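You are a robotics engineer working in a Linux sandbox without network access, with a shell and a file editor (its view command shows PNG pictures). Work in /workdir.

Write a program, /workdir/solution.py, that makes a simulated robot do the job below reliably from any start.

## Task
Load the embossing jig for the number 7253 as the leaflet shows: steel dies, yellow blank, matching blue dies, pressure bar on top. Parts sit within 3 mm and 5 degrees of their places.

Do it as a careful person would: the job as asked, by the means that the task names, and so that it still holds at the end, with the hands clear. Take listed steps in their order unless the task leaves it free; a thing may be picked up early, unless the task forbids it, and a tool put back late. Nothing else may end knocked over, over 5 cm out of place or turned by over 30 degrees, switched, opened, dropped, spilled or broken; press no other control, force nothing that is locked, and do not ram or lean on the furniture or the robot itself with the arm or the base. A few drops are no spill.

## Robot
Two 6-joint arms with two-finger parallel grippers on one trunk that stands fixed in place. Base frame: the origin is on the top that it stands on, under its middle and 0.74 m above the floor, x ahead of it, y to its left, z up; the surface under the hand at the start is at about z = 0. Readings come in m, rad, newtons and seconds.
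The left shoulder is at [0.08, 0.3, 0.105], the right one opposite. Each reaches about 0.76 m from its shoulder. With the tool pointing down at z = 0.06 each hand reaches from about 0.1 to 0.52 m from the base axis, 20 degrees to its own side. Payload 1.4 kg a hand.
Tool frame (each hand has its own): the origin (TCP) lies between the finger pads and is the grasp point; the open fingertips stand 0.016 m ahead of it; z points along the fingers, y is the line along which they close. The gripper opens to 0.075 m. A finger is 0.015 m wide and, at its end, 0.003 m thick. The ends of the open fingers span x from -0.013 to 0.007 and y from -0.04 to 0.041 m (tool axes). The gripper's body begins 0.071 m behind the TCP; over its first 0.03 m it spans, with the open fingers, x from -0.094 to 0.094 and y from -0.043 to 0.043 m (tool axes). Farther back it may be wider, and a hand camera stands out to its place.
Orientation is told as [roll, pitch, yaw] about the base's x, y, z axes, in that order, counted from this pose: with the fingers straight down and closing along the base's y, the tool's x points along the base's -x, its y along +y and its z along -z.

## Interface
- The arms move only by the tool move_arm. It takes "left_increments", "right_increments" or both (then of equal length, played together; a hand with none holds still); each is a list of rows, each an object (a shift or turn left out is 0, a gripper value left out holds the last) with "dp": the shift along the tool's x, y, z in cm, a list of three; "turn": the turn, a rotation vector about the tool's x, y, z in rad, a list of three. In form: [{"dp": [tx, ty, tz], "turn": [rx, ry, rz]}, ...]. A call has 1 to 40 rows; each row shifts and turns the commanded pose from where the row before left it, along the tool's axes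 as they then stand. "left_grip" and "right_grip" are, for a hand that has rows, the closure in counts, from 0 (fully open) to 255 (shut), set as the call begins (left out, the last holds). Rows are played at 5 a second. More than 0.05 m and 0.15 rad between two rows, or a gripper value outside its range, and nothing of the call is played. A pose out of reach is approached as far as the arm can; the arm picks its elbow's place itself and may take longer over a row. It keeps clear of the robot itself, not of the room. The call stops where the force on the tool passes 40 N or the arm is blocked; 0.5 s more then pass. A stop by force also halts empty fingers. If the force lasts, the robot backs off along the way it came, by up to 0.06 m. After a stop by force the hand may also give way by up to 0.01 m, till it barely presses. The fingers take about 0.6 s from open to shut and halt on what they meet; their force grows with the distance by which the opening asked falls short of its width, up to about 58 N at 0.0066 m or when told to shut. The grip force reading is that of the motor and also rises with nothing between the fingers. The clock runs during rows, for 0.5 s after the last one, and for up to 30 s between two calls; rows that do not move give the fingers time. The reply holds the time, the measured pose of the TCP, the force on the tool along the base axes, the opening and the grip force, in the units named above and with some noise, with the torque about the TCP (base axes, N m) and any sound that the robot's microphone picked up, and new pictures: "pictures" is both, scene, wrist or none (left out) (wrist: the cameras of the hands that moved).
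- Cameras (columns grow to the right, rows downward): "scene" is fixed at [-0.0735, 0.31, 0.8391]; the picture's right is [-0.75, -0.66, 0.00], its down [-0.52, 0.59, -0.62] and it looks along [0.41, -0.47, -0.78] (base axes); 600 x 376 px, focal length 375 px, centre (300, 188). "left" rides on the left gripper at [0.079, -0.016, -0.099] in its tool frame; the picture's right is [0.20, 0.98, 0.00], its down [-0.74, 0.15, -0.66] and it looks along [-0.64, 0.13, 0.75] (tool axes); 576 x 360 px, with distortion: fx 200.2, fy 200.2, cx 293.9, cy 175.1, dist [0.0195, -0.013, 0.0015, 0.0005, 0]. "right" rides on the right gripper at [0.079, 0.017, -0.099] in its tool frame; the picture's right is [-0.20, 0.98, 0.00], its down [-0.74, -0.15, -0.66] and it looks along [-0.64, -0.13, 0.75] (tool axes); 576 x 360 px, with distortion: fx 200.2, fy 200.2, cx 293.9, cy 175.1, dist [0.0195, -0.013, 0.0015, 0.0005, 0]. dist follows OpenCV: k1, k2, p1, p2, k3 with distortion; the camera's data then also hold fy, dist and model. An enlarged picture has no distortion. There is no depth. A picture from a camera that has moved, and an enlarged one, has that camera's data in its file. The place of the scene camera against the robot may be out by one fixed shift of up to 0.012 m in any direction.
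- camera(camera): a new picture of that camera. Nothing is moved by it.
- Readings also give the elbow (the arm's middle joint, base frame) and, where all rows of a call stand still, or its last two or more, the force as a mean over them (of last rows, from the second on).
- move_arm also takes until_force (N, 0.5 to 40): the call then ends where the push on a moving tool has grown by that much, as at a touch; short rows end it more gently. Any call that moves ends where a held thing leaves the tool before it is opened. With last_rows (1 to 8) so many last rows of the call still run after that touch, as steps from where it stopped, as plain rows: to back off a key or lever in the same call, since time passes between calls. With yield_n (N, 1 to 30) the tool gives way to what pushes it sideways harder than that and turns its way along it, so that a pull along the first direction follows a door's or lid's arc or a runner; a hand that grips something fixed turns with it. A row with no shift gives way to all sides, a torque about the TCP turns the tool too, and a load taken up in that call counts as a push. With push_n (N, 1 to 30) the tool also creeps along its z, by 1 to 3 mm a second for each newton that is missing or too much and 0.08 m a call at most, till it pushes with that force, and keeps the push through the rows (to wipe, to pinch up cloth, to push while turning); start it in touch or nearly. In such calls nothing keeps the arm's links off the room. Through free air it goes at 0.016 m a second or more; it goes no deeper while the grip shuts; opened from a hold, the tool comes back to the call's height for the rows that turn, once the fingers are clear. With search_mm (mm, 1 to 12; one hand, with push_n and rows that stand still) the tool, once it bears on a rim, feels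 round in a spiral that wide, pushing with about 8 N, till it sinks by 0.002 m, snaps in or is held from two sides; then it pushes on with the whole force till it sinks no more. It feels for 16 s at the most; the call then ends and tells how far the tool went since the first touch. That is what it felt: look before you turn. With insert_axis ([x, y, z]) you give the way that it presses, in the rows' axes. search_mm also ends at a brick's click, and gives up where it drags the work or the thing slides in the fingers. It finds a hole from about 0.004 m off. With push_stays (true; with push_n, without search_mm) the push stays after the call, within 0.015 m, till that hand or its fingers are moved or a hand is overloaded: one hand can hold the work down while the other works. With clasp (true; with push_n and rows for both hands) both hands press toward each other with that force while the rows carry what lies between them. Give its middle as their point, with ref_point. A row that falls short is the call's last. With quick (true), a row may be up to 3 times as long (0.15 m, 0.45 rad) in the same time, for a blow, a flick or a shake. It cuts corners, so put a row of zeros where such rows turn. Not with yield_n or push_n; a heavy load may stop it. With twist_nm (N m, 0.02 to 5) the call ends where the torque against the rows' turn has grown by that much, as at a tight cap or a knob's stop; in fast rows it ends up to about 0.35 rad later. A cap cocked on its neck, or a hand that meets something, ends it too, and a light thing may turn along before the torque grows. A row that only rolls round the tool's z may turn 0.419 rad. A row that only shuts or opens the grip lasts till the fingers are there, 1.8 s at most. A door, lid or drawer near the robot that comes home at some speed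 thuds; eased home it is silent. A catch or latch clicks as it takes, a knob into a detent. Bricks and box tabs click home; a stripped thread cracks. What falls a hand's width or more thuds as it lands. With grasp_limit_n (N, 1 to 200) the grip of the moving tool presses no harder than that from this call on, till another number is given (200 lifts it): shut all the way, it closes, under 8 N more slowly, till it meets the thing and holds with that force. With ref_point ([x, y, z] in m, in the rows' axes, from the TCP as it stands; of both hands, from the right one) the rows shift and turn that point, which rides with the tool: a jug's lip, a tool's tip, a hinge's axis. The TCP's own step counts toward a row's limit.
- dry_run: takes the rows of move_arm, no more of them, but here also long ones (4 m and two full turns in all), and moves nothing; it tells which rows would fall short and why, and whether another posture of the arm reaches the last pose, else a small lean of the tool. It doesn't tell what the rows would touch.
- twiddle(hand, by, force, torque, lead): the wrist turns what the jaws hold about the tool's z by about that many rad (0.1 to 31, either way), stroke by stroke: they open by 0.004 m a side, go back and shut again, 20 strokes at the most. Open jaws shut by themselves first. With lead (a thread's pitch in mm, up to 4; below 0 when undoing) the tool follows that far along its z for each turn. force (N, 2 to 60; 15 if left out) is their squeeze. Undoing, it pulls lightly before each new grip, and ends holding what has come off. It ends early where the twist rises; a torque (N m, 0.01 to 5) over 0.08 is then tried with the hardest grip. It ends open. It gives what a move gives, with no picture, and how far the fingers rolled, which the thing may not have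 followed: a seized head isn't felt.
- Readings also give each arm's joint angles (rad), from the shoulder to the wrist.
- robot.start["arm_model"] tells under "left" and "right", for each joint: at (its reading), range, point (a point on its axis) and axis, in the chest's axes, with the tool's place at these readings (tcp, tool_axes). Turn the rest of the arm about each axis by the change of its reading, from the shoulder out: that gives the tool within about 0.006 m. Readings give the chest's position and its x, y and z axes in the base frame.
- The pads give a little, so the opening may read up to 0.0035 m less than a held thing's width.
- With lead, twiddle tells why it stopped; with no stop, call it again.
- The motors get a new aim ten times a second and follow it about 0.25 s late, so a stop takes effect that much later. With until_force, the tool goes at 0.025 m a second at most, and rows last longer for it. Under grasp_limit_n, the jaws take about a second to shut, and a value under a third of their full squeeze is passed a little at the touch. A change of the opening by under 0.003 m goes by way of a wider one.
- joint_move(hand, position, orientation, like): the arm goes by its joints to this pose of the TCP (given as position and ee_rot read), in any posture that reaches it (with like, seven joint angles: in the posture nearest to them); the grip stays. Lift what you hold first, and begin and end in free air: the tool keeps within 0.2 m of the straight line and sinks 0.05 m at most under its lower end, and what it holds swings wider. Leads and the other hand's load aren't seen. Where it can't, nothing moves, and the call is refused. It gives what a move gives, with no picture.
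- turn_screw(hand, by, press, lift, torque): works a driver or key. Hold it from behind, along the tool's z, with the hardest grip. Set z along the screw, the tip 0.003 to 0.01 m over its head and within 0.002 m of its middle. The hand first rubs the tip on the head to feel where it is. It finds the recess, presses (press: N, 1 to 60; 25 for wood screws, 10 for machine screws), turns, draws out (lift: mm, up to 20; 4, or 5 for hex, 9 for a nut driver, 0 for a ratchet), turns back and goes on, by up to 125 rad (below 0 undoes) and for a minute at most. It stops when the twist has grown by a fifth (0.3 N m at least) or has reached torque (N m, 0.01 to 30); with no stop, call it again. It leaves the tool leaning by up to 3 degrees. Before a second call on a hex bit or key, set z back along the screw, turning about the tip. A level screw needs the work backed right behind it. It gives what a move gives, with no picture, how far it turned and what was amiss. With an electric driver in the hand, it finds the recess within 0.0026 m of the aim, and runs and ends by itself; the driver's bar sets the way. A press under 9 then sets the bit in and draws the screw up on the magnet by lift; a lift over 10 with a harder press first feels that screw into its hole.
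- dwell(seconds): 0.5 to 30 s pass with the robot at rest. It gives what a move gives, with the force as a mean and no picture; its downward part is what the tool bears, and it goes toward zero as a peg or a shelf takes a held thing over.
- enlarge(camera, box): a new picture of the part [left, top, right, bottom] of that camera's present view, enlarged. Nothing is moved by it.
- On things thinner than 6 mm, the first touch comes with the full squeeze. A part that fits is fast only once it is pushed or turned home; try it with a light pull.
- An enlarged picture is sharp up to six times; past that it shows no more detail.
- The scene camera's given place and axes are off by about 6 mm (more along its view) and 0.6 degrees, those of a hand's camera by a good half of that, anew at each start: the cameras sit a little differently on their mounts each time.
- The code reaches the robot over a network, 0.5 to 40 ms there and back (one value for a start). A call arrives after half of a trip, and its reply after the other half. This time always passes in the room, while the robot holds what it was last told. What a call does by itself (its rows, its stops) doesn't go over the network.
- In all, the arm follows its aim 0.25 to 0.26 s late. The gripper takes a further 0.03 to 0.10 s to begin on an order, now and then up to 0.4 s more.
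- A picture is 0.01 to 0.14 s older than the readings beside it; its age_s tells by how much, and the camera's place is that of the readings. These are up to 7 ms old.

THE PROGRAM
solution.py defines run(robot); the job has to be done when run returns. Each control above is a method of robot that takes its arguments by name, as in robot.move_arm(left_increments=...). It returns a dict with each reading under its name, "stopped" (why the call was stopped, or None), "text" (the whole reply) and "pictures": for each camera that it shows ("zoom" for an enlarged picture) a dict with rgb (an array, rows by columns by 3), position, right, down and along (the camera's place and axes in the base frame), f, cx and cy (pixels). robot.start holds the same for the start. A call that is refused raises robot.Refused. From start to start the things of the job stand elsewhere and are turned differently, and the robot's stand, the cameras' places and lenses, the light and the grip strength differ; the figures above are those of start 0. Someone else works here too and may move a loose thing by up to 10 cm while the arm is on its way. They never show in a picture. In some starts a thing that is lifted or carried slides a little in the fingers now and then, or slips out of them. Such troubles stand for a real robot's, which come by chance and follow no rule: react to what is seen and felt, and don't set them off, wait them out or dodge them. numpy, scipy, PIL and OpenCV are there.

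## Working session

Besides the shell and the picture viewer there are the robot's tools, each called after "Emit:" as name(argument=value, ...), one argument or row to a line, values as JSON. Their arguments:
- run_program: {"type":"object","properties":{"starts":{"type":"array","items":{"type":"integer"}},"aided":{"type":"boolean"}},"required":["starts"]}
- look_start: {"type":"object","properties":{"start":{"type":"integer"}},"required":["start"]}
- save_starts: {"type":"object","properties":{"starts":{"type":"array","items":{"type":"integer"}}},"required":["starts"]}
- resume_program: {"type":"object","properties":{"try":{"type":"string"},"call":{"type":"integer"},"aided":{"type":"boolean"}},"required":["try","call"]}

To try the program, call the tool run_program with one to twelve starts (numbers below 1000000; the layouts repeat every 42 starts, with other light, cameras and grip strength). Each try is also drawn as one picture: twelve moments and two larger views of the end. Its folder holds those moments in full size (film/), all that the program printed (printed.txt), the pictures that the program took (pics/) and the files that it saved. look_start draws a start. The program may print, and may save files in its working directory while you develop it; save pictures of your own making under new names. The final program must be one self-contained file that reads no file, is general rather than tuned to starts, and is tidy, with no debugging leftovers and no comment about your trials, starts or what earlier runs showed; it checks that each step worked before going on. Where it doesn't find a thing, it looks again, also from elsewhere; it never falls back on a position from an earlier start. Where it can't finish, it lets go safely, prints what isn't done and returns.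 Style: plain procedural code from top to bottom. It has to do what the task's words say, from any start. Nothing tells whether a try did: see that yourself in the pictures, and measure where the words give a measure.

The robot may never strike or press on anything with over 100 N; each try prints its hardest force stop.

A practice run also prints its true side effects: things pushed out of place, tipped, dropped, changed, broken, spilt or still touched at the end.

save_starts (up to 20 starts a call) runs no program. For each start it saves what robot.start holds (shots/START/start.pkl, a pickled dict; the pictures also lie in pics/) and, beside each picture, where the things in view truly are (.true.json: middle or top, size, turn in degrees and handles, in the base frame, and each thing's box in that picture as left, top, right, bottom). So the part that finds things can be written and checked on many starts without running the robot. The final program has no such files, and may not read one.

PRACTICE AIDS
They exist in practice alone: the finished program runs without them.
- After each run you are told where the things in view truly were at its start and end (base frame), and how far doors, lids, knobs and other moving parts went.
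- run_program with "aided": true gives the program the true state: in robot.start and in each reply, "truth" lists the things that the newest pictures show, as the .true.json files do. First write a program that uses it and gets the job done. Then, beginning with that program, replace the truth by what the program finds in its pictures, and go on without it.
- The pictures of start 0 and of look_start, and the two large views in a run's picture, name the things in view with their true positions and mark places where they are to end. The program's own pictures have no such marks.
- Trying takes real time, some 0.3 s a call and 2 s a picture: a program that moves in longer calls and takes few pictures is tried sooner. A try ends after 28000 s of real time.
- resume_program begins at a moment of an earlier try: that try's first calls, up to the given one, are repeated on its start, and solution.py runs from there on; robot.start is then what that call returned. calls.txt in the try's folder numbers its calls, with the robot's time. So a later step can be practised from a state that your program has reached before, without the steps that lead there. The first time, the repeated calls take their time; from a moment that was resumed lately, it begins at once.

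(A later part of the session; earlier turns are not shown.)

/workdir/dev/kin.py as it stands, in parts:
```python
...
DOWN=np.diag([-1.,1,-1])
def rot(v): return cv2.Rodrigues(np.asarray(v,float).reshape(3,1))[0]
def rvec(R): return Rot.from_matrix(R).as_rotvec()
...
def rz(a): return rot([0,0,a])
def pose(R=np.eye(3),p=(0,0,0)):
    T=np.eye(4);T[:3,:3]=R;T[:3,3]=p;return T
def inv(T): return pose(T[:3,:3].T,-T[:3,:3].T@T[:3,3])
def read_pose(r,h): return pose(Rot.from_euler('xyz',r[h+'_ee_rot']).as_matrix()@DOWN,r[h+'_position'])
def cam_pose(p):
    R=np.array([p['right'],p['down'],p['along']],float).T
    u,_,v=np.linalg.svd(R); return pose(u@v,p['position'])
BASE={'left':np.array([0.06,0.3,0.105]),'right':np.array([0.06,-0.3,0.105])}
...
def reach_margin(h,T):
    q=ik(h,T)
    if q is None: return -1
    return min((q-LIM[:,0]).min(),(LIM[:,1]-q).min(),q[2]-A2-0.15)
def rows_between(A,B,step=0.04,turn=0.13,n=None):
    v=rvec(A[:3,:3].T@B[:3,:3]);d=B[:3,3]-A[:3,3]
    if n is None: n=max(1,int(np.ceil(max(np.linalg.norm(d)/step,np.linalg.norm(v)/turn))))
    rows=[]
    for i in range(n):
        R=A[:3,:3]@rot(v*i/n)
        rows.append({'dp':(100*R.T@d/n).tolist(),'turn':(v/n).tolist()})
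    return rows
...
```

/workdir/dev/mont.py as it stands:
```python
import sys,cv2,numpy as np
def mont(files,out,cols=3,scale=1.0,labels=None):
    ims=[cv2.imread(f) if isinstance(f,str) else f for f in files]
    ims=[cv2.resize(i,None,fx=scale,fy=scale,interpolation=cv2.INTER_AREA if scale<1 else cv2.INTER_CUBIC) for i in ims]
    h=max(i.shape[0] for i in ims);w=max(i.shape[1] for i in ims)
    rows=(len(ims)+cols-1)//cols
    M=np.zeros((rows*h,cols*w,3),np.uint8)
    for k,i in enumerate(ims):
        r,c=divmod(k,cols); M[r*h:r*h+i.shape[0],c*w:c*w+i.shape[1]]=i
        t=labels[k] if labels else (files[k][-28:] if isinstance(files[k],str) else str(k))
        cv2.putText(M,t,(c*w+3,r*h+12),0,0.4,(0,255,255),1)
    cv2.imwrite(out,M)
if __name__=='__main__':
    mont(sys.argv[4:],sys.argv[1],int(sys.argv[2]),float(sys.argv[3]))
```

Emit:
run_program(
  starts=[2,5,9,12,14,24],
  aided=true,
)

```text
start 2: the program ran to its end; ended at 92 s after 58 calls; force stops 0; side effects: none; picture: runs/006_start2/film.png
truly, at the start (base frame, m): embossing jig middle [0.345, -0.03, 0.036], turned -90.0 degrees; plate blank middle [0.488, 0.168, 0.019], turned -99.0 degrees; pressure bar middle [0.506, -0.163, 0.007], turned 79.0 degrees; steel die middle [0.214, 0.048, 0.008], turned -68.0 degrees; steel die middle [0.294, 0.262, 0.008], turned 113.0 degrees; steel die middle [0.318, 0.177, 0.008], turned 118.0 degrees; steel die middle [0.174, 0.17, 0.008], turned 170.0 degrees; nylon die middle [0.121, -0.067, 0.007], turned -36.0 degrees; nylon die middle [0.257, -0.323, 0.007], turned 179.0 degrees; nylon die middle [0.293, -0.459, 0.007], turned 149.0 degrees; nylon die middle [0.214, -0.018, 0.007], turned 94.0 degrees; wooden batten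 middle [0.488, 0.168, 0.009], turned -99.0 degrees; reflective tape roll middle [0.61, 0.43, 0.013], turned -180.0 degrees; reflective tape roll middle [0.62, -0.46, 0.013], turned 180.0 degrees; reflective tape roll middle [0.71, 0.38, 0.013], turned 180.0 degrees; reflective tape roll middle [0.62, 0.55, 0.013], turned -180.0 degrees
truly, at the end (base frame, m): embossing jig middle [0.345, -0.03, 0.036], turned -90.0 degrees; plate blank middle [0.488, 0.168, 0.019], turned -99.0 degrees; pressure bar middle [0.506, -0.163, 0.007], turned 79.0 degrees; steel die middle [0.214, 0.048, 0.008], turned -68.0 degrees; steel die middle [0.294, 0.262, 0.008], turned 113.0 degrees; steel die middle [0.318, 0.177, 0.008], turned 118.0 degrees; steel die middle [0.174, 0.17, 0.008], turned 170.0 degrees; nylon die middle [0.121, -0.067, 0.007], turned -36.0 degrees; nylon die middle [0.257, -0.323, 0.007], turned 179.0 degrees; nylon die middle [0.293, -0.459, 0.007], turned 149.0 degrees; nylon die middle [0.214, -0.018, 0.007], turned 94.0 degrees; wooden batten middle [0.488, 0.168, 0.009], turned -99.0 degrees; reflective tape roll middle [0.61, 0.43, 0.013], turned -180.0 degrees; reflective tape roll middle [0.62, -0.46, 0.013], turned 180.0 degrees; reflective tape roll middle [0.71, 0.38, 0.013], turned 180.0 degrees; reflective tape roll middle [0.62, 0.55, 0.013], turned -180.0 degrees
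<class 'list'> [{'name': 'embossing jig', 'centre': [0.345, -0.03, 0.036], 'size': [0.29, 0.1, 0.071], 'yaw': -90.0, 'tilt': 0, 'foot_top_z': [0.0, 0.071]}, {'name': 'plate blank', 'centre': [0.488, 0.168, 0.019], 'size': [0.22, 0.045, 0.001], 'yaw': -99.0, 'tilt': 0, 'foot_top_z': [0.018, 0.019]}, {'name': 'press
real 104.98429536819458 8860.078214406967

start 5: the program ran to its end; ended at 91 s after 58 calls; force stops 0; side effects: none; picture: runs/006_start5/film.png
truly, at the start (base frame, m): embossing jig middle [0.345, -0.03, 0.036], turned -90.0 degrees; plate blank middle [0.475, 0.113, 0.019], turned -69.0 degrees; pressure bar middle [0.497, -0.144, 0.007], turned -113.0 degrees; steel die middle [0.437, 0.304, 0.008], turned -175.0 degrees; steel die middle [0.34, 0.182, 0.008], turned 144.0 degrees; steel die middle [0.233, 0.022, 0.008], turned 77.0 degrees; steel die middle [0.233, 0.326, 0.008], turned 17.0 degrees; nylon die middle [0.229, -0.054, 0.007], turned -77.0 degrees; nylon die middle [0.4, -0.382, 0.007], turned -38.0 degrees; nylon die middle [0.299, -0.418, 0.007], turned -81.0 degrees; nylon die middle [0.25, -0.158, 0.007], turned 4.0 degrees; wooden batten middle [0.475, 0.113, 0.009], turned -69.0 degrees; reflective tape roll middle [0.61, 0.43, 0.013], turned -180.0 degrees; reflective tape roll middle [0.62, -0.46, 0.013], turned 180.0 degrees; reflective tape roll middle [0.71, 0.38, 0.013], turned 180.0 degrees; reflective tape roll middle [0.62, 0.55, 0.013], turned -180.0 degrees
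truly, at the end (base frame, m): embossing jig middle [0.345, -0.03, 0.036], turned -90.0 degrees; plate blank middle [0.475, 0.113, 0.019], turned -69.0 degrees; pressure bar middle [0.497, -0.144, 0.007], turned -113.0 degrees; steel die middle [0.437, 0.304, 0.008], turned -175.0 degrees; steel die middle [0.34, 0.182, 0.008], turned 144.0 degrees; steel die middle [0.233, 0.022, 0.008], turned 77.0 degrees; steel die middle [0.233, 0.326, 0.008], turned 17.0 degrees; nylon die middle [0.229, -0.054, 0.007], turned -77.0 degrees; nylon die middle [0.4, -0.382, 0.007], turned -38.0 degrees; nylon die middle [0.299, -0.418, 0.007], turned -81.0 degrees; nylon die middle [0.25, -0.158, 0.007], turned 4.0 degrees; wooden batten middle [0.475, 0.113, 0.009], turned -69.0 degrees; reflective tape roll middle [0.61, 0.43, 0.013], turned -180.0 degrees; reflective tape roll middle [0.62, -0.46, 0.013], turned 180.0 degrees; reflective tape roll middle [0.71, 0.38, 0.013], turned 180.0 degrees; reflective tape roll middle [0.62, 0.55, 0.013], turned -180.0 degrees
<class 'list'> [{'name': 'embossing jig', 'centre': [0.345, -0.03, 0.036], 'size': [0.29, 0.1, 0.071], 'yaw': -90.0, 'tilt': 0, 'foot_top_z': [0.0, 0.071]}, {'name': 'plate blank', 'centre': [0.475, 0.113, 0.019], 'size': [0.22, 0.045, 0.001], 'yaw': -69.0, 'tilt': 0, 'foot_top_z': [0.018, 0.019]}, {'name': 'press
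real 95.82585525512695 8879.127393484116

start 9: the program ran to its end; ended at 91 s after 58 calls; force stops 0; side effects: none; picture: runs/006_start9/film.png
truly, at the start (base frame, m): embossing jig middle [0.345, -0.03, 0.036], turned -90.0 degrees; plate blank middle [0.494, 0.117, 0.019], turned -96.0 degrees; pressure bar middle [0.479, -0.361, 0.007], turned -77.0 degrees; steel die middle [0.325, 0.209, 0.008], turned 27.0 degrees; steel die middle [0.318, 0.291, 0.008], turned -103.0 degrees; steel die middle [0.455, 0.298, 0.008], turned 61.0 degrees; steel die middle [0.158, 0.039, 0.008], turned -91.0 degrees; nylon die middle [0.18, -0.433, 0.007], turned -36.0 degrees; nylon die middle [0.225, -0.043, 0.007], turned 70.0 degrees; nylon die middle [0.367, -0.325, 0.007], turned 138.0 degrees; nylon die middle [0.244, -0.272, 0.007], turned -127.0 degrees; wooden batten middle [0.494, 0.117, 0.009], turned -96.0 degrees; reflective tape roll middle [0.61, 0.43, 0.013], turned -180.0 degrees; reflective tape roll middle [0.62, -0.46, 0.013], turned 180.0 degrees; reflective tape roll middle [0.71, 0.38, 0.013], turned 180.0 degrees; reflective tape roll middle [0.62, 0.55, 0.013], turned -180.0 degrees
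truly, at the end (base frame, m): embossing jig middle [0.345, -0.03, 0.036], turned -90.0 degrees; plate blank middle [0.494, 0.117, 0.019], turned -96.0 degrees; pressure bar middle [0.479, -0.361, 0.007], turned -77.0 degrees; steel die middle [0.325, 0.209, 0.008], turned 27.0 degrees; steel die middle [0.318, 0.291, 0.008], turned -103.0 degrees; steel die middle [0.455, 0.298, 0.008], turned 61.0 degrees; steel die middle [0.158, 0.039, 0.008], turned -91.0 degrees; nylon die middle [0.18, -0.433, 0.007], turned -36.0 degrees; nylon die middle [0.225, -0.043, 0.007], turned 70.0 degrees; nylon die middle [0.367, -0.325, 0.007], turned 138.0 degrees; nylon die middle [0.244, -0.272, 0.007], turned -127.0 degrees; wooden batten middle [0.494, 0.117, 0.009], turned -96.0 degrees; reflective tape roll middle [0.61, 0.43, 0.013], turned -180.0 degrees; reflective tape roll middle [0.62, -0.46, 0.013], turned 180.0 degrees; reflective tape roll middle [0.71, 0.38, 0.013], turned 180.0 degrees; reflective tape roll middle [0.62, 0.55, 0.013], turned -180.0 degrees
<class 'list'> [{'name': 'embossing jig', 'centre': [0.345, -0.03, 0.036], 'size': [0.29, 0.1, 0.071], 'yaw': -90.0, 'tilt': 0, 'foot_top_z': [0.0, 0.071]}, {'name': 'plate blank', 'centre': [0.494, 0.117, 0.019], 'size': [0.22, 0.045, 0.001], 'yaw': -96.0, 'tilt': 0, 'foot_top_z': [0.018, 0.019]}, {'name': 'press
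real 102.628249168396 8862.43507361412

start 12: the program ran to its end; ended at 91 s after 58 calls; force stops 0; side effects: none; picture: runs/006_start12/film.png
truly, at the start (base frame, m): embossing jig middle [0.345, -0.03, 0.036], turned -90.0 degrees; plate blank middle [0.494, 0.077, 0.019], turned -90.0 degrees; pressure bar middle [0.481, -0.385, 0.007], turned 126.0 degrees; steel die middle [0.406, 0.2, 0.008], turned 104.0 degrees; steel die middle [0.432, 0.347, 0.008], turned -95.0 degrees; steel die middle [0.187, 0.097, 0.008], turned 128.0 degrees; steel die middle [0.213, 0.252, 0.008], turned -52.0 degrees; nylon die middle [0.344, -0.258, 0.007], turned -81.0 degrees; nylon die middle [0.269, -0.341, 0.007], turned -107.0 degrees; nylon die middle [0.474, -0.101, 0.007], turned 17.0 degrees; nylon die middle [0.229, -0.127, 0.007], turned 135.0 degrees; wooden batten middle [0.494, 0.077, 0.009], turned -90.0 degrees; reflective tape roll middle [0.61, 0.43, 0.013], turned -180.0 degrees; reflective tape roll middle [0.62, -0.46, 0.013], turned 180.0 degrees; reflective tape roll middle [0.71, 0.38, 0.013], turned 180.0 degrees; reflective tape roll middle [0.62, 0.55, 0.013], turned -180.0 degrees
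truly, at the end (base frame, m): embossing jig middle [0.345, -0.03, 0.036], turned -90.0 degrees; plate blank middle [0.494, 0.077, 0.019], turned -90.0 degrees; pressure bar middle [0.481, -0.385, 0.007], turned 126.0 degrees; steel die middle [0.406, 0.2, 0.008], turned 104.0 degrees; steel die middle [0.432, 0.347, 0.008], turned -95.0 degrees; steel die middle [0.187, 0.097, 0.008], turned 128.0 degrees; steel die middle [0.213, 0.252, 0.008], turned -52.0 degrees; nylon die middle [0.344, -0.258, 0.007], turned -81.0 degrees; nylon die middle [0.269, -0.341, 0.007], turned -107.0 degrees; nylon die middle [0.474, -0.101, 0.007], turned 17.0 degrees; nylon die middle [0.229, -0.127, 0.007], turned 135.0 degrees; wooden batten middle [0.494, 0.077, 0.009], turned -90.0 degrees; reflective tape roll middle [0.61, 0.43, 0.013], turned -180.0 degrees; reflective tape roll middle [0.62, -0.46, 0.013], turned 180.0 degrees; reflective tape roll middle [0.71, 0.38, 0.013], turned 180.0 degrees; reflective tape roll middle [0.62, 0.55, 0.013], turned -180.0 degrees
<class 'list'> [{'name': 'embossing jig', 'centre': [0.345, -0.03, 0.036], 'size': [0.29, 0.1, 0.071], 'yaw': -90.0, 'tilt': 0, 'foot_top_z': [0.0, 0.071]}, {'name': 'plate blank', 'centre': [0.494, 0.077, 0.019], 'size': [0.22, 0.045, 0.001], 'yaw': -90.0, 'tilt': 0, 'foot_top_z': [0.018, 0.019]}, {'name': 'press
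real 97.417325258255 8879.620991945267

start 14: the program ran to its end; ended at 93 s after 58 calls; force stops 0; side effects: none; picture: runs/006_start14/film.png
truly, at the start (base frame, m): embossing jig middle [0.345, -0.03, 0.036], turned -90.0 degrees; plate blank middle [0.443, 0.146, 0.019], turned -86.0 degrees; pressure bar middle [0.499, -0.139, 0.007], turned -76.0 degrees; steel die middle [0.394, 0.319, 0.008], turned 121.0 degrees; steel die middle [0.185, 0.385, 0.008], turned -151.0 degrees; steel die middle [0.273, 0.195, 0.008], turned -166.0 degrees; steel die middle [0.215, 0.015, 0.008], turned 124.0 degrees; nylon die middle [0.465, -0.323, 0.007], turned -67.0 degrees; nylon die middle [0.327, -0.259, 0.007], turned -118.0 degrees; nylon die middle [0.272, -0.446, 0.007], turned 178.0 degrees; nylon die middle [0.155, -0.063, 0.007], turned -73.0 degrees; reflective tape roll middle [0.61, 0.43, 0.013], turned -180.0 degrees; reflective tape roll middle [0.62, -0.46, 0.013], turned 180.0 degrees; reflective tape roll middle [0.71, 0.38, 0.013], turned 180.0 degrees; reflective tape roll middle [0.62, 0.55, 0.013], turned -180.0 degrees; reflective tape roll middle [0.72, -0.41, 0.013], turned 180.0 degrees
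truly, at the end (base frame, m): embossing jig middle [0.345, -0.03, 0.036], turned -90.0 degrees; plate blank middle [0.443, 0.146, 0.019], turned -86.0 degrees; pressure bar middle [0.499, -0.139, 0.007], turned -76.0 degrees; steel die middle [0.394, 0.319, 0.008], turned 121.0 degrees; steel die middle [0.185, 0.385, 0.008], turned -151.0 degrees; steel die middle [0.273, 0.195, 0.008], turned -166.0 degrees; steel die middle [0.215, 0.015, 0.008], turned 124.0 degrees; nylon die middle [0.465, -0.323, 0.007], turned -67.0 degrees; nylon die middle [0.327, -0.259, 0.007], turned -118.0 degrees; nylon die middle [0.272, -0.446, 0.007], turned 178.0 degrees; nylon die middle [0.155, -0.063, 0.007], turned -73.0 degrees; wooden batten middle [0.443, 0.146, 0.009], turned -86.0 degrees; reflective tape roll middle [0.61, 0.43, 0.013], turned -180.0 degrees; reflective tape roll middle [0.62, -0.46, 0.013], turned 180.0 degrees; reflective tape roll middle [0.71, 0.38, 0.013], turned 180.0 degrees; reflective tape roll middle [0.62, 0.55, 0.013], turned -180.0 degrees
<class 'list'> [{'name': 'embossing jig', 'centre': [0.345, -0.03, 0.036], 'size': [0.29, 0.1, 0.071], 'yaw': -90.0, 'tilt': 0, 'foot_top_z': [0.0, 0.071]}, {'name': 'plate blank', 'centre': [0.443, 0.146, 0.019], 'size': [0.22, 0.045, 0.001], 'yaw': -86.0, 'tilt': 0, 'foot_top_z': [0.018, 0.019]}, {'name': 'press
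real 102.67981743812561 8860.571276426315

start 24: the program ran to its end; ended at 91 s after 58 calls; force stops 0; side effects: none; picture: runs/006_start24/film.png
truly, at the start (base frame, m): embossing jig middle [0.345, -0.03, 0.036], turned -90.0 degrees; plate blank middle [0.466, 0.06, 0.019], turned -96.0 degrees; pressure bar middle [0.378, -0.413, 0.007], turned -65.0 degrees; steel die middle [0.23, 0.1, 0.008], turned 10.0 degrees; steel die middle [0.353, 0.185, 0.008], turned 177.0 degrees; steel die middle [0.291, 0.31, 0.008], turned 18.0 degrees; steel die middle [0.112, 0.087, 0.008], turned 175.0 degrees; nylon die middle [0.224, -0.227, 0.007], turned 77.0 degrees; nylon die middle [0.461, -0.163, 0.007], turned 129.0 degrees; nylon die middle [0.193, -0.067, 0.007], turned 6.0 degrees; nylon die middle [0.225, -0.39, 0.007], turned 140.0 degrees; wooden batten middle [0.466, 0.06, 0.009], turned -96.0 degrees; reflective tape roll middle [0.61, 0.43, 0.013], turned -180.0 degrees; reflective tape roll middle [0.62, -0.46, 0.013], turned 180.0 degrees; reflective tape roll middle [0.71, 0.38, 0.013], turned 180.0 degrees; reflective tape roll middle [0.62, 0.55, 0.013], turned -180.0 degrees
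truly, at the end (base frame, m): embossing jig middle [0.345, -0.03, 0.036], turned -90.0 degrees; plate blank middle [0.466, 0.06, 0.019], turned -96.0 degrees; pressure bar middle [0.378, -0.413, 0.007], turned -65.0 degrees; steel die middle [0.23, 0.1, 0.008], turned 10.0 degrees; steel die middle [0.353, 0.185, 0.008], turned 177.0 degrees; steel die middle [0.291, 0.31, 0.008], turned 18.0 degrees; steel die middle [0.112, 0.087, 0.008], turned 175.0 degrees; nylon die middle [0.224, -0.227, 0.007], turned 77.0 degrees; nylon die middle [0.461, -0.163, 0.007], turned 129.0 degrees; nylon die middle [0.193, -0.067, 0.007], turned 6.0 degrees; nylon die middle [0.225, -0.39, 0.007], turned 140.0 degrees; wooden batten middle [0.466, 0.06, 0.009], turned -96.0 degrees; reflective tape roll middle [0.61, 0.43, 0.013], turned -180.0 degrees; reflective tape roll middle [0.62, -0.46, 0.013], turned 180.0 degrees; reflective tape roll middle [0.71, 0.38, 0.013], turned 180.0 degrees; reflective tape roll middle [0.62, 0.55, 0.013], turned -180.0 degrees
<class 'list'> [{'name': 'embossing jig', 'centre': [0.345, -0.03, 0.036], 'size': [0.29, 0.1, 0.071], 'yaw': -90.0, 'tilt': 0, 'foot_top_z': [0.0, 0.071]}, {'name': 'plate blank', 'centre': [0.466, 0.06, 0.019], 'size': [0.22, 0.045, 0.001], 'yaw': -96.0, 'tilt': 0, 'foot_top_z': [0.018, 0.019]}, {'name': 'pressu
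real 105.16328811645508 8860.947728157043
```

```bash
cd /workdir; ls runs; tail -n 3 runs/00[6-9]*/printed.txt runs/01*/printed.txt | cut -c1-300; ls runs/006*
```

```text
002_start1
004_start0
005_start0
006_start12
006_start14
006_start2
006_start24
006_start5
006_start9
==> runs/006_start12/printed.txt <==
<class 'list'> [{'name': 'embossing jig', 'centre': [0.345, -0.03, 0.036], 'size': [0.29, 0.1, 0.071], 'yaw': -90.0, 'tilt': 0, 'foot_top_z': [0.0, 0.071]}, {'name': 'plate blank', 'centre': [0.494, 0.077, 0.019], 'size': [0.22, 0.045, 0.001], 'yaw': -90.0, 'tilt': 0, 'foot_top_z': [0.018, 0.019]}, 
real 97.417325258255 8879.620991945267

==> runs/006_start14/printed.txt <==
<class 'list'> [{'name': 'embossing jig', 'centre': [0.345, -0.03, 0.036], 'size': [0.29, 0.1, 0.071], 'yaw': -90.0, 'tilt': 0, 'foot_top_z': [0.0, 0.071]}, {'name': 'plate blank', 'centre': [0.443, 0.146, 0.019], 'size': [0.22, 0.045, 0.001], 'yaw': -86.0, 'tilt': 0, 'foot_top_z': [0.018, 0.019]}, 
real 102.67981743812561 8860.571276426315

==> runs/006_start2/printed.txt <==
<class 'list'> [{'name': 'embossing jig', 'centre': [0.345, -0.03, 0.036], 'size': [0.29, 0.1, 0.071], 'yaw': -90.0, 'tilt': 0, 'foot_top_z': [0.0, 0.071]}, {'name': 'plate blank', 'centre': [0.488, 0.168, 0.019], 'size': [0.22, 0.045, 0.001], 'yaw': -99.0, 'tilt': 0, 'foot_top_z': [0.018, 0.019]}, 
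real 104.98429536819458 8860.078214406967

==> runs/006_start24/printed.txt <==
<class 'list'> [{'name': 'embossing jig', 'centre': [0.345, -0.03, 0.036], 'size': [0.29, 0.1, 0.071], 'yaw': -90.0, 'tilt': 0, 'foot_top_z': [0.0, 0.071]}, {'name': 'plate blank', 'centre': [0.466, 0.06, 0.019], 'size': [0.22, 0.045, 0.001], 'yaw': -96.0, 'tilt': 0, 'foot_top_z': [0.018, 0.019]}, {
real 105.16328811645508 8860.947728157043

==> runs/006_start5/printed.txt <==
<class 'list'> [{'name': 'embossing jig', 'centre': [0.345, -0.03, 0.036], 'size': [0.29, 0.1, 0.071], 'yaw': -90.0, 'tilt': 0, 'foot_top_z': [0.0, 0.071]}, {'name': 'plate blank', 'centre': [0.475, 0.113, 0.019], 'size': [0.22, 0.045, 0.001], 'yaw': -69.0, 'tilt': 0, 'foot_top_z': [0.018, 0.019]}, 
real 95.82585525512695 8879.127393484116

==> runs/006_start9/printed.txt <==
<class 'list'> [{'name': 'embossing jig', 'centre': [0.345, -0.03, 0.036], 'size': [0.29, 0.1, 0.071], 'yaw': -90.0, 'tilt': 0, 'foot_top_z': [0.0, 0.071]}, {'name': 'plate blank', 'centre': [0.494, 0.117, 0.019], 'size': [0.22, 0.045, 0.001], 'yaw': -96.0, 'tilt': 0, 'foot_top_z': [0.018, 0.019]}, 
real 102.628249168396 8862.43507361412
runs/006_start12:
calls.txt
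film
film.png
log.pkl
pics
printed.txt
solution.py

runs/006_start14:
calls.txt
film
film.png
log.pkl
pics
printed.txt
solution.py

runs/006_start2:
calls.txt
film
film.png
log.pkl
pics
printed.txt
solution.py

runs/006_start24:
calls.txt
film
film.png
log.pkl
pics
printed.txt
solution.py

runs/006_start5:
calls.txt
film
film.png
log.pkl
pics
printed.txt
solution.py

runs/006_start9:
calls.txt
film
film.png
log.pkl
pics
printed.txt
solution.pytail: cannot open 'runs/01*/printed.txt' for reading: No such file or directory
```

```bash
cd /workdir; python3 dev/mont.py tmp/m.png 3 1 $(ls runs/006_start2/pics/*zoom*.png | sed -n '1p;5p;9p;16p;20p;24p') $(ls runs/006_start14/pics/*zoom*.png | sed -n '2p;12p;22p')
```

```text
(no output)
```

View /workdir/tmp/m.png

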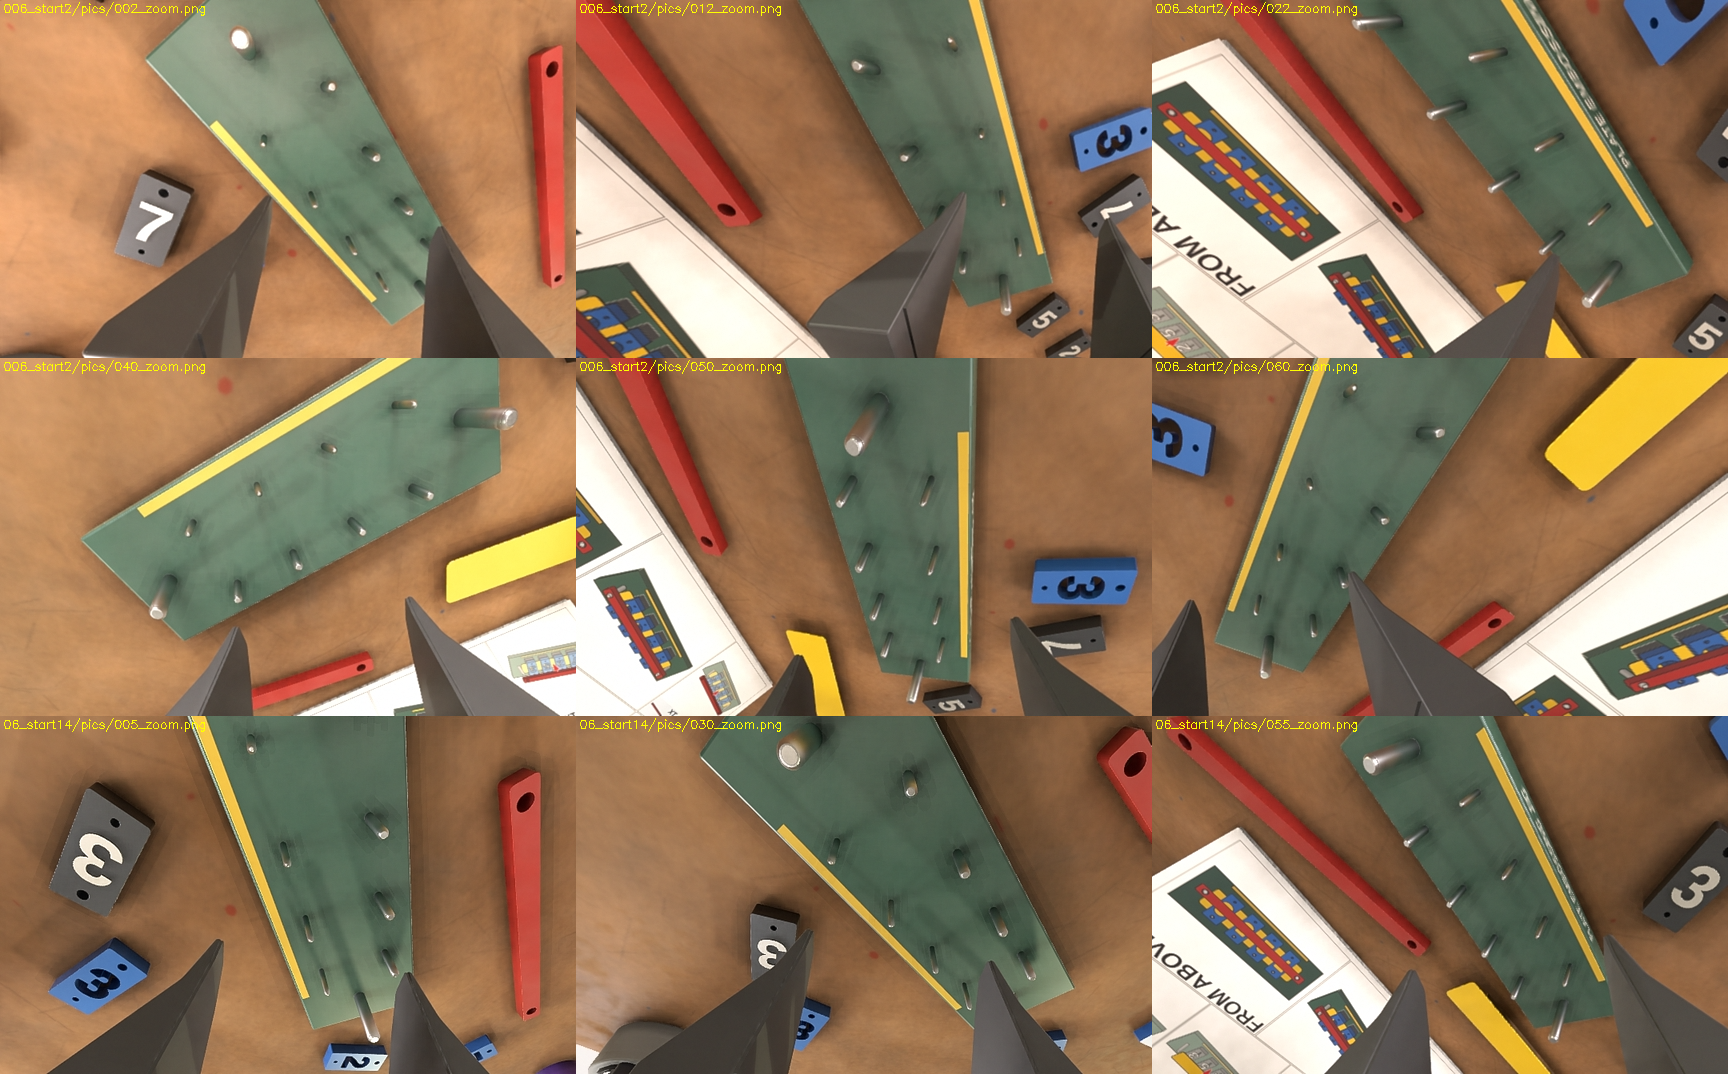

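```bash
cd /workdir; cat > dev/util.py <<'E'
import sys,json,glob;sys.path.insert(0,'/workdir/dev')
from kin import *
from mont import mont
def load(f):
    p=json.load(open(f[:-4]+'.json'));p['rgb']=cv2.imread(f)[:,:,::-1].copy();return p
def crop(f,box,s,out=None):
    im=cv2.imread(f) if isinstance(f,str) else f
    l,t,r,b=box;c=cv2.resize(im[t:b,l:r],None,fx=s,fy=s,interpolation=cv2.INTER_CUBIC)
    for x in range((l+9)//10*10,r,10):
        cv2.line(c,(int((x-l)*s),0),(int((x-l)*s),6),(0,255,255),1)
        if x%20==0:cv2.putText(c,str(x),(int((x-l)*s)-10,18),0,0.35,(0,255,255),1)
    for y in range((t+9)//10*10,b,10):
        cv2.line(c,(0,int((y-t)*s)),(6,int((y-t)*s)),(0,255,255),1)
        if y%20==0:cv2.putText(c,str(y),(8,int((y-t)*s)+4),0,0.35,(0,255,255),1)
    if out: cv2.imwrite(out,c)
    return c
E
python3 - <<'E'
import sys;sys.path.insert(0,'dev')
from util import *
crop('runs/004_start0/pics/008_zoom.png',(60,40,500,345),4,'tmp/a.png')
crop('runs/004_start0/pics/010_zoom.png',(120,40,420,360),4,'tmp/b.png')
E
```

```text
(no output)
```

View /workdir/tmp/a.png

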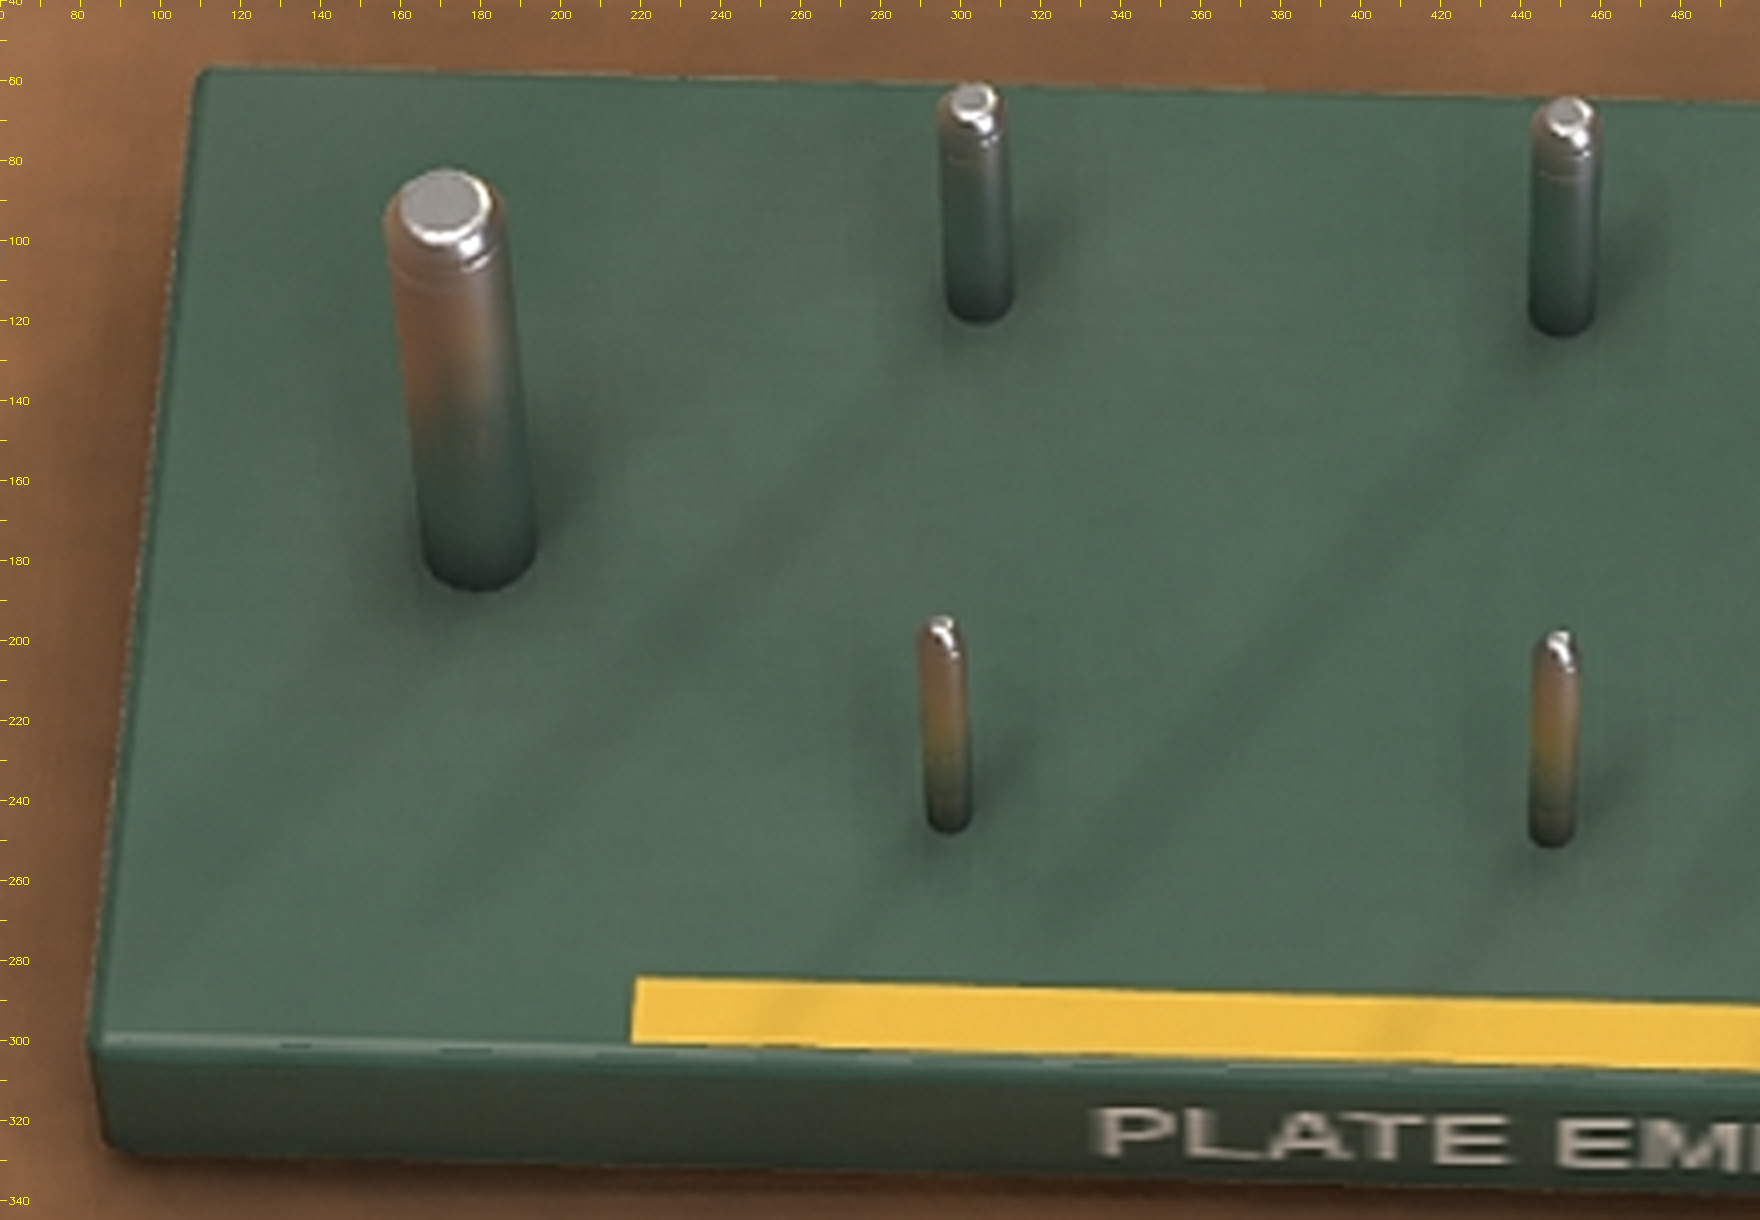

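View /workdir/tmp/b.png

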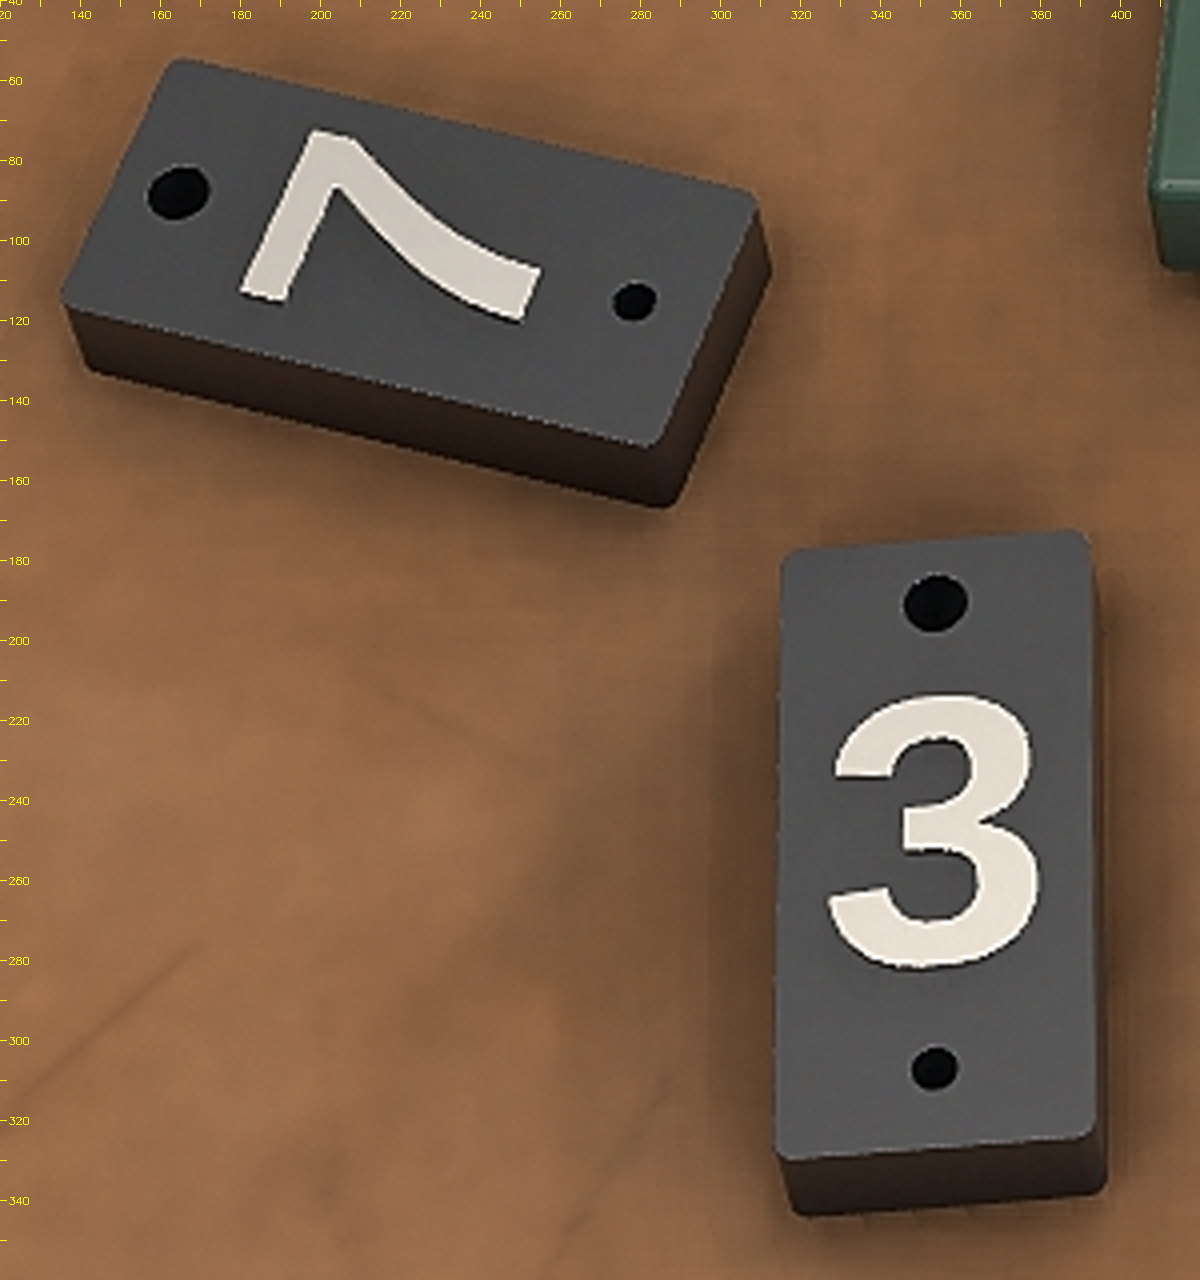

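```bash
cd /workdir; python3 - <<'E'
import sys;sys.path.insert(0,'dev')
from util import *
from scipy.optimize import least_squares
a=load('runs/004_start0/pics/008_zoom.png');b=load('runs/004_start0/pics/009_zoom.png')
def ray(p,uv): return np.array([(uv[0]-p['cx'])/p['f'],(uv[1]-p['cy'])/p['f'],1])
J=pose(rz(np.radians(-140)),[0.249,-0.104,0]);T=inv(J)@cam_pose(a)
def hit(p,uv,z):
    d=T[:3,:3]@ray(p,uv);return 1000*(T[:3,3]+d*(z-T[2,3])/d[2])
for n,p,uv in [('TL',a,(109.5,56)),('BL',a,(82,300)),('TR',b,(489,76)),('BR',b,(517,323)),('stripe',a,(219.2,284.2)),('stripe',a,(217.7,300.5)),('stripe',b,(378.5,300)),('stripe',b,(378.5,316)),('post',a,(180,176)),('post',b,(419,192)),('pin',a,(305,114)),('pin',a,(450.5,117.5)),('thin',a,(297.5,243.5)),('thin',a,(448,247))]:
    print(n,hit(p,uv,0.016))
for z in (0.066,0.069,0.071):print(hit(a,(171,91),z))
for z in (0.046,0.05,0.052,0.054):print(hit(a,(303,64.5),z),hit(a,(295,196.5),z))
print(hit(a,(300,333),0),hit(a,(300,305),0.016))
E
cat > dev/e3.py <<'E'
def project(p,X):
    T=cam_pose(p);c=(np.asarray(X)-T[:3,3])@T[:3,:3]
    return np.c_[p['f']*c[:,0]/c[:,2]+p['cx'],p['f']*c[:,1]/c[:,2]+p['cy']],c[:,2]
def run(robot):
    r=robot.start;C={h:read_pose(r,h) for h in BASE};log=[]
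    home={h:C[h].copy() for h in BASE};truth=r['truth']
    CAM={h:inv(C[h])@cam_pose(r['pictures'][h]) for h in BASE}
    rng=np.random.default_rng(1)
    def go(h,T,**k):
        nonlocal r
        r=robot.move_arm(**{h+'_increments':rows_between(C[h],T)+[{}]},**k);C[h]=T.copy()
    def view(h,aim,zmin,lean):
        for k in range(3000):
            yaw=rng.uniform(-2.5,2.5);z=rng.uniform(zmin,zmin+0.015)
            R=rot([rng.uniform(-.2,.2),rng.uniform(-.3,.3),0])@rz(yaw)@DOWN
            d=R@np.array([-lean,0,1]);c=aim-d/abs(d[2])*(z+0.1-aim[2])
            T=pose(R,c-R@CAM[h][:3,3])
            if reach_margin(h,T)<0.08 or T[2,3]<zmin or T[0,3]>0.47 or T[0,3]<0.18: continue
            v=rvec(C[h][:3,:3].T@R);A=C[h].copy();B=T.copy();A[2,3]=max(A[2,3],0.11);B[2,3]=max(B[2,3],0.11)
            if all(reach_margin(h,pose(A[:3,:3]@rot(v*s),A[:3,3]*(1-s)+B[:3,3]*s))>0.02 for s in np.linspace(0,1,20)):
                go(h,A);go(h,B);go(h,T);return True
    def shoot(h,t,box):
        z=robot.enlarge(camera=h,box=[int(b) for b in box])['pictures']['zoom']
        log.append(dict(h=h,thing=t,r={k:v for k,v in r.items() if k not in('pictures',)},pic=z));return z
    def pix(h,X):
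        p=dict(robot.start['pictures'][h]);Tc=read_pose(r,h)@CAM[h]
        p.update(position=Tc[:3,3],right=Tc[:3,0],down=Tc[:3,1],along=Tc[:3,2])
        return project(p,[X])[0][0]
    def boxat(u,w):
        c=np.clip(u,[w,w/1.6],[576-w,360-w/1.6]);return [c[0]-w,c[1]-w/1.6,c[0]+w,c[1]+w/1.6]
    for h in BASE:
        for t in truth:
            if (t['centre'][1]>0)!=(h=='left') : continue
            J=pose(rz(np.radians(t['yaw'])),t['centre'])
            if 'die' in t['name']: aims=[[0,0,.007]]*3
            elif 'bar' in t['name']: aims=[[-.11,0,.007],[.11,0,.007],[0,0,0]]
            elif 'blank' in t['name']: aims=[[-.1,0,0],[.1,0,0],[0,0,0]]
            elif 'jig' in t['name']: aims=[[x,0,0] for x in(-.11,-.06,0,.06,.11)]
            else: continue
            for k,a in enumerate(aims):
                X=J[:3,:3]@a+J[:3,3]
                if not view(h,X,0.1 if 'jig' in t['name'] else 0.06,[0.3,0.25,0.45][k%3]): continue
                u=pix(h,X)
                shoot(h,t,boxat(u,110 if 'die' in t['name'] else 250))
                if 'die' not in t['name']: shoot(h,t,boxat(u,80))
        A=C[h].copy();A[2,3]=0.12;go(h,A);go(h,home[h])
    pickle.dump(log,open('log.pkl','wb'))
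E
cat dev/kin.py dev/e3.py > solution.py
```

```text
TL [-132.4338   56.8524   16.    ]
BL [-133.3811  -43.3822   16.    ]
TR [163.6061  54.0853  16.    ]
BR [162.9086 -46.251   16.    ]
stripe [-87.7228 -36.3523  16.    ]
stripe [-87.8571 -42.6615  16.    ]
stripe [117.3922 -38.351   16.    ]
stripe [116.927  -44.5021  16.    ]
post [-103.8224    6.5465   16.    ]
post [134.5972   4.7856  16.    ]
pin [-61.568   33.2782  16.    ]
pin [-10.3513  32.822   16.    ]
thin [-62.0156 -19.8597  16.    ]
thin [-10.7969 -20.2191  16.    ]
[-103.9166    7.7207   66.    ]
[-103.5873    5.6557   69.    ]
[-103.3678    4.279    71.    ]
[-61.5184  33.429   46.    ] [-62.0298 -20.1002  46.    ]
[-61.3043  30.6154  50.    ] [-61.8131 -22.6439  50.    ]
[-61.1972  29.2086  52.    ] [-61.7048 -23.9157  52.    ]
[-61.0902  27.8018  54.    ] [-61.5965 -25.1875  54.    ]
[-60.5432 -45.3836   0.    ] [-60.1874 -43.8383  16.    ]
```

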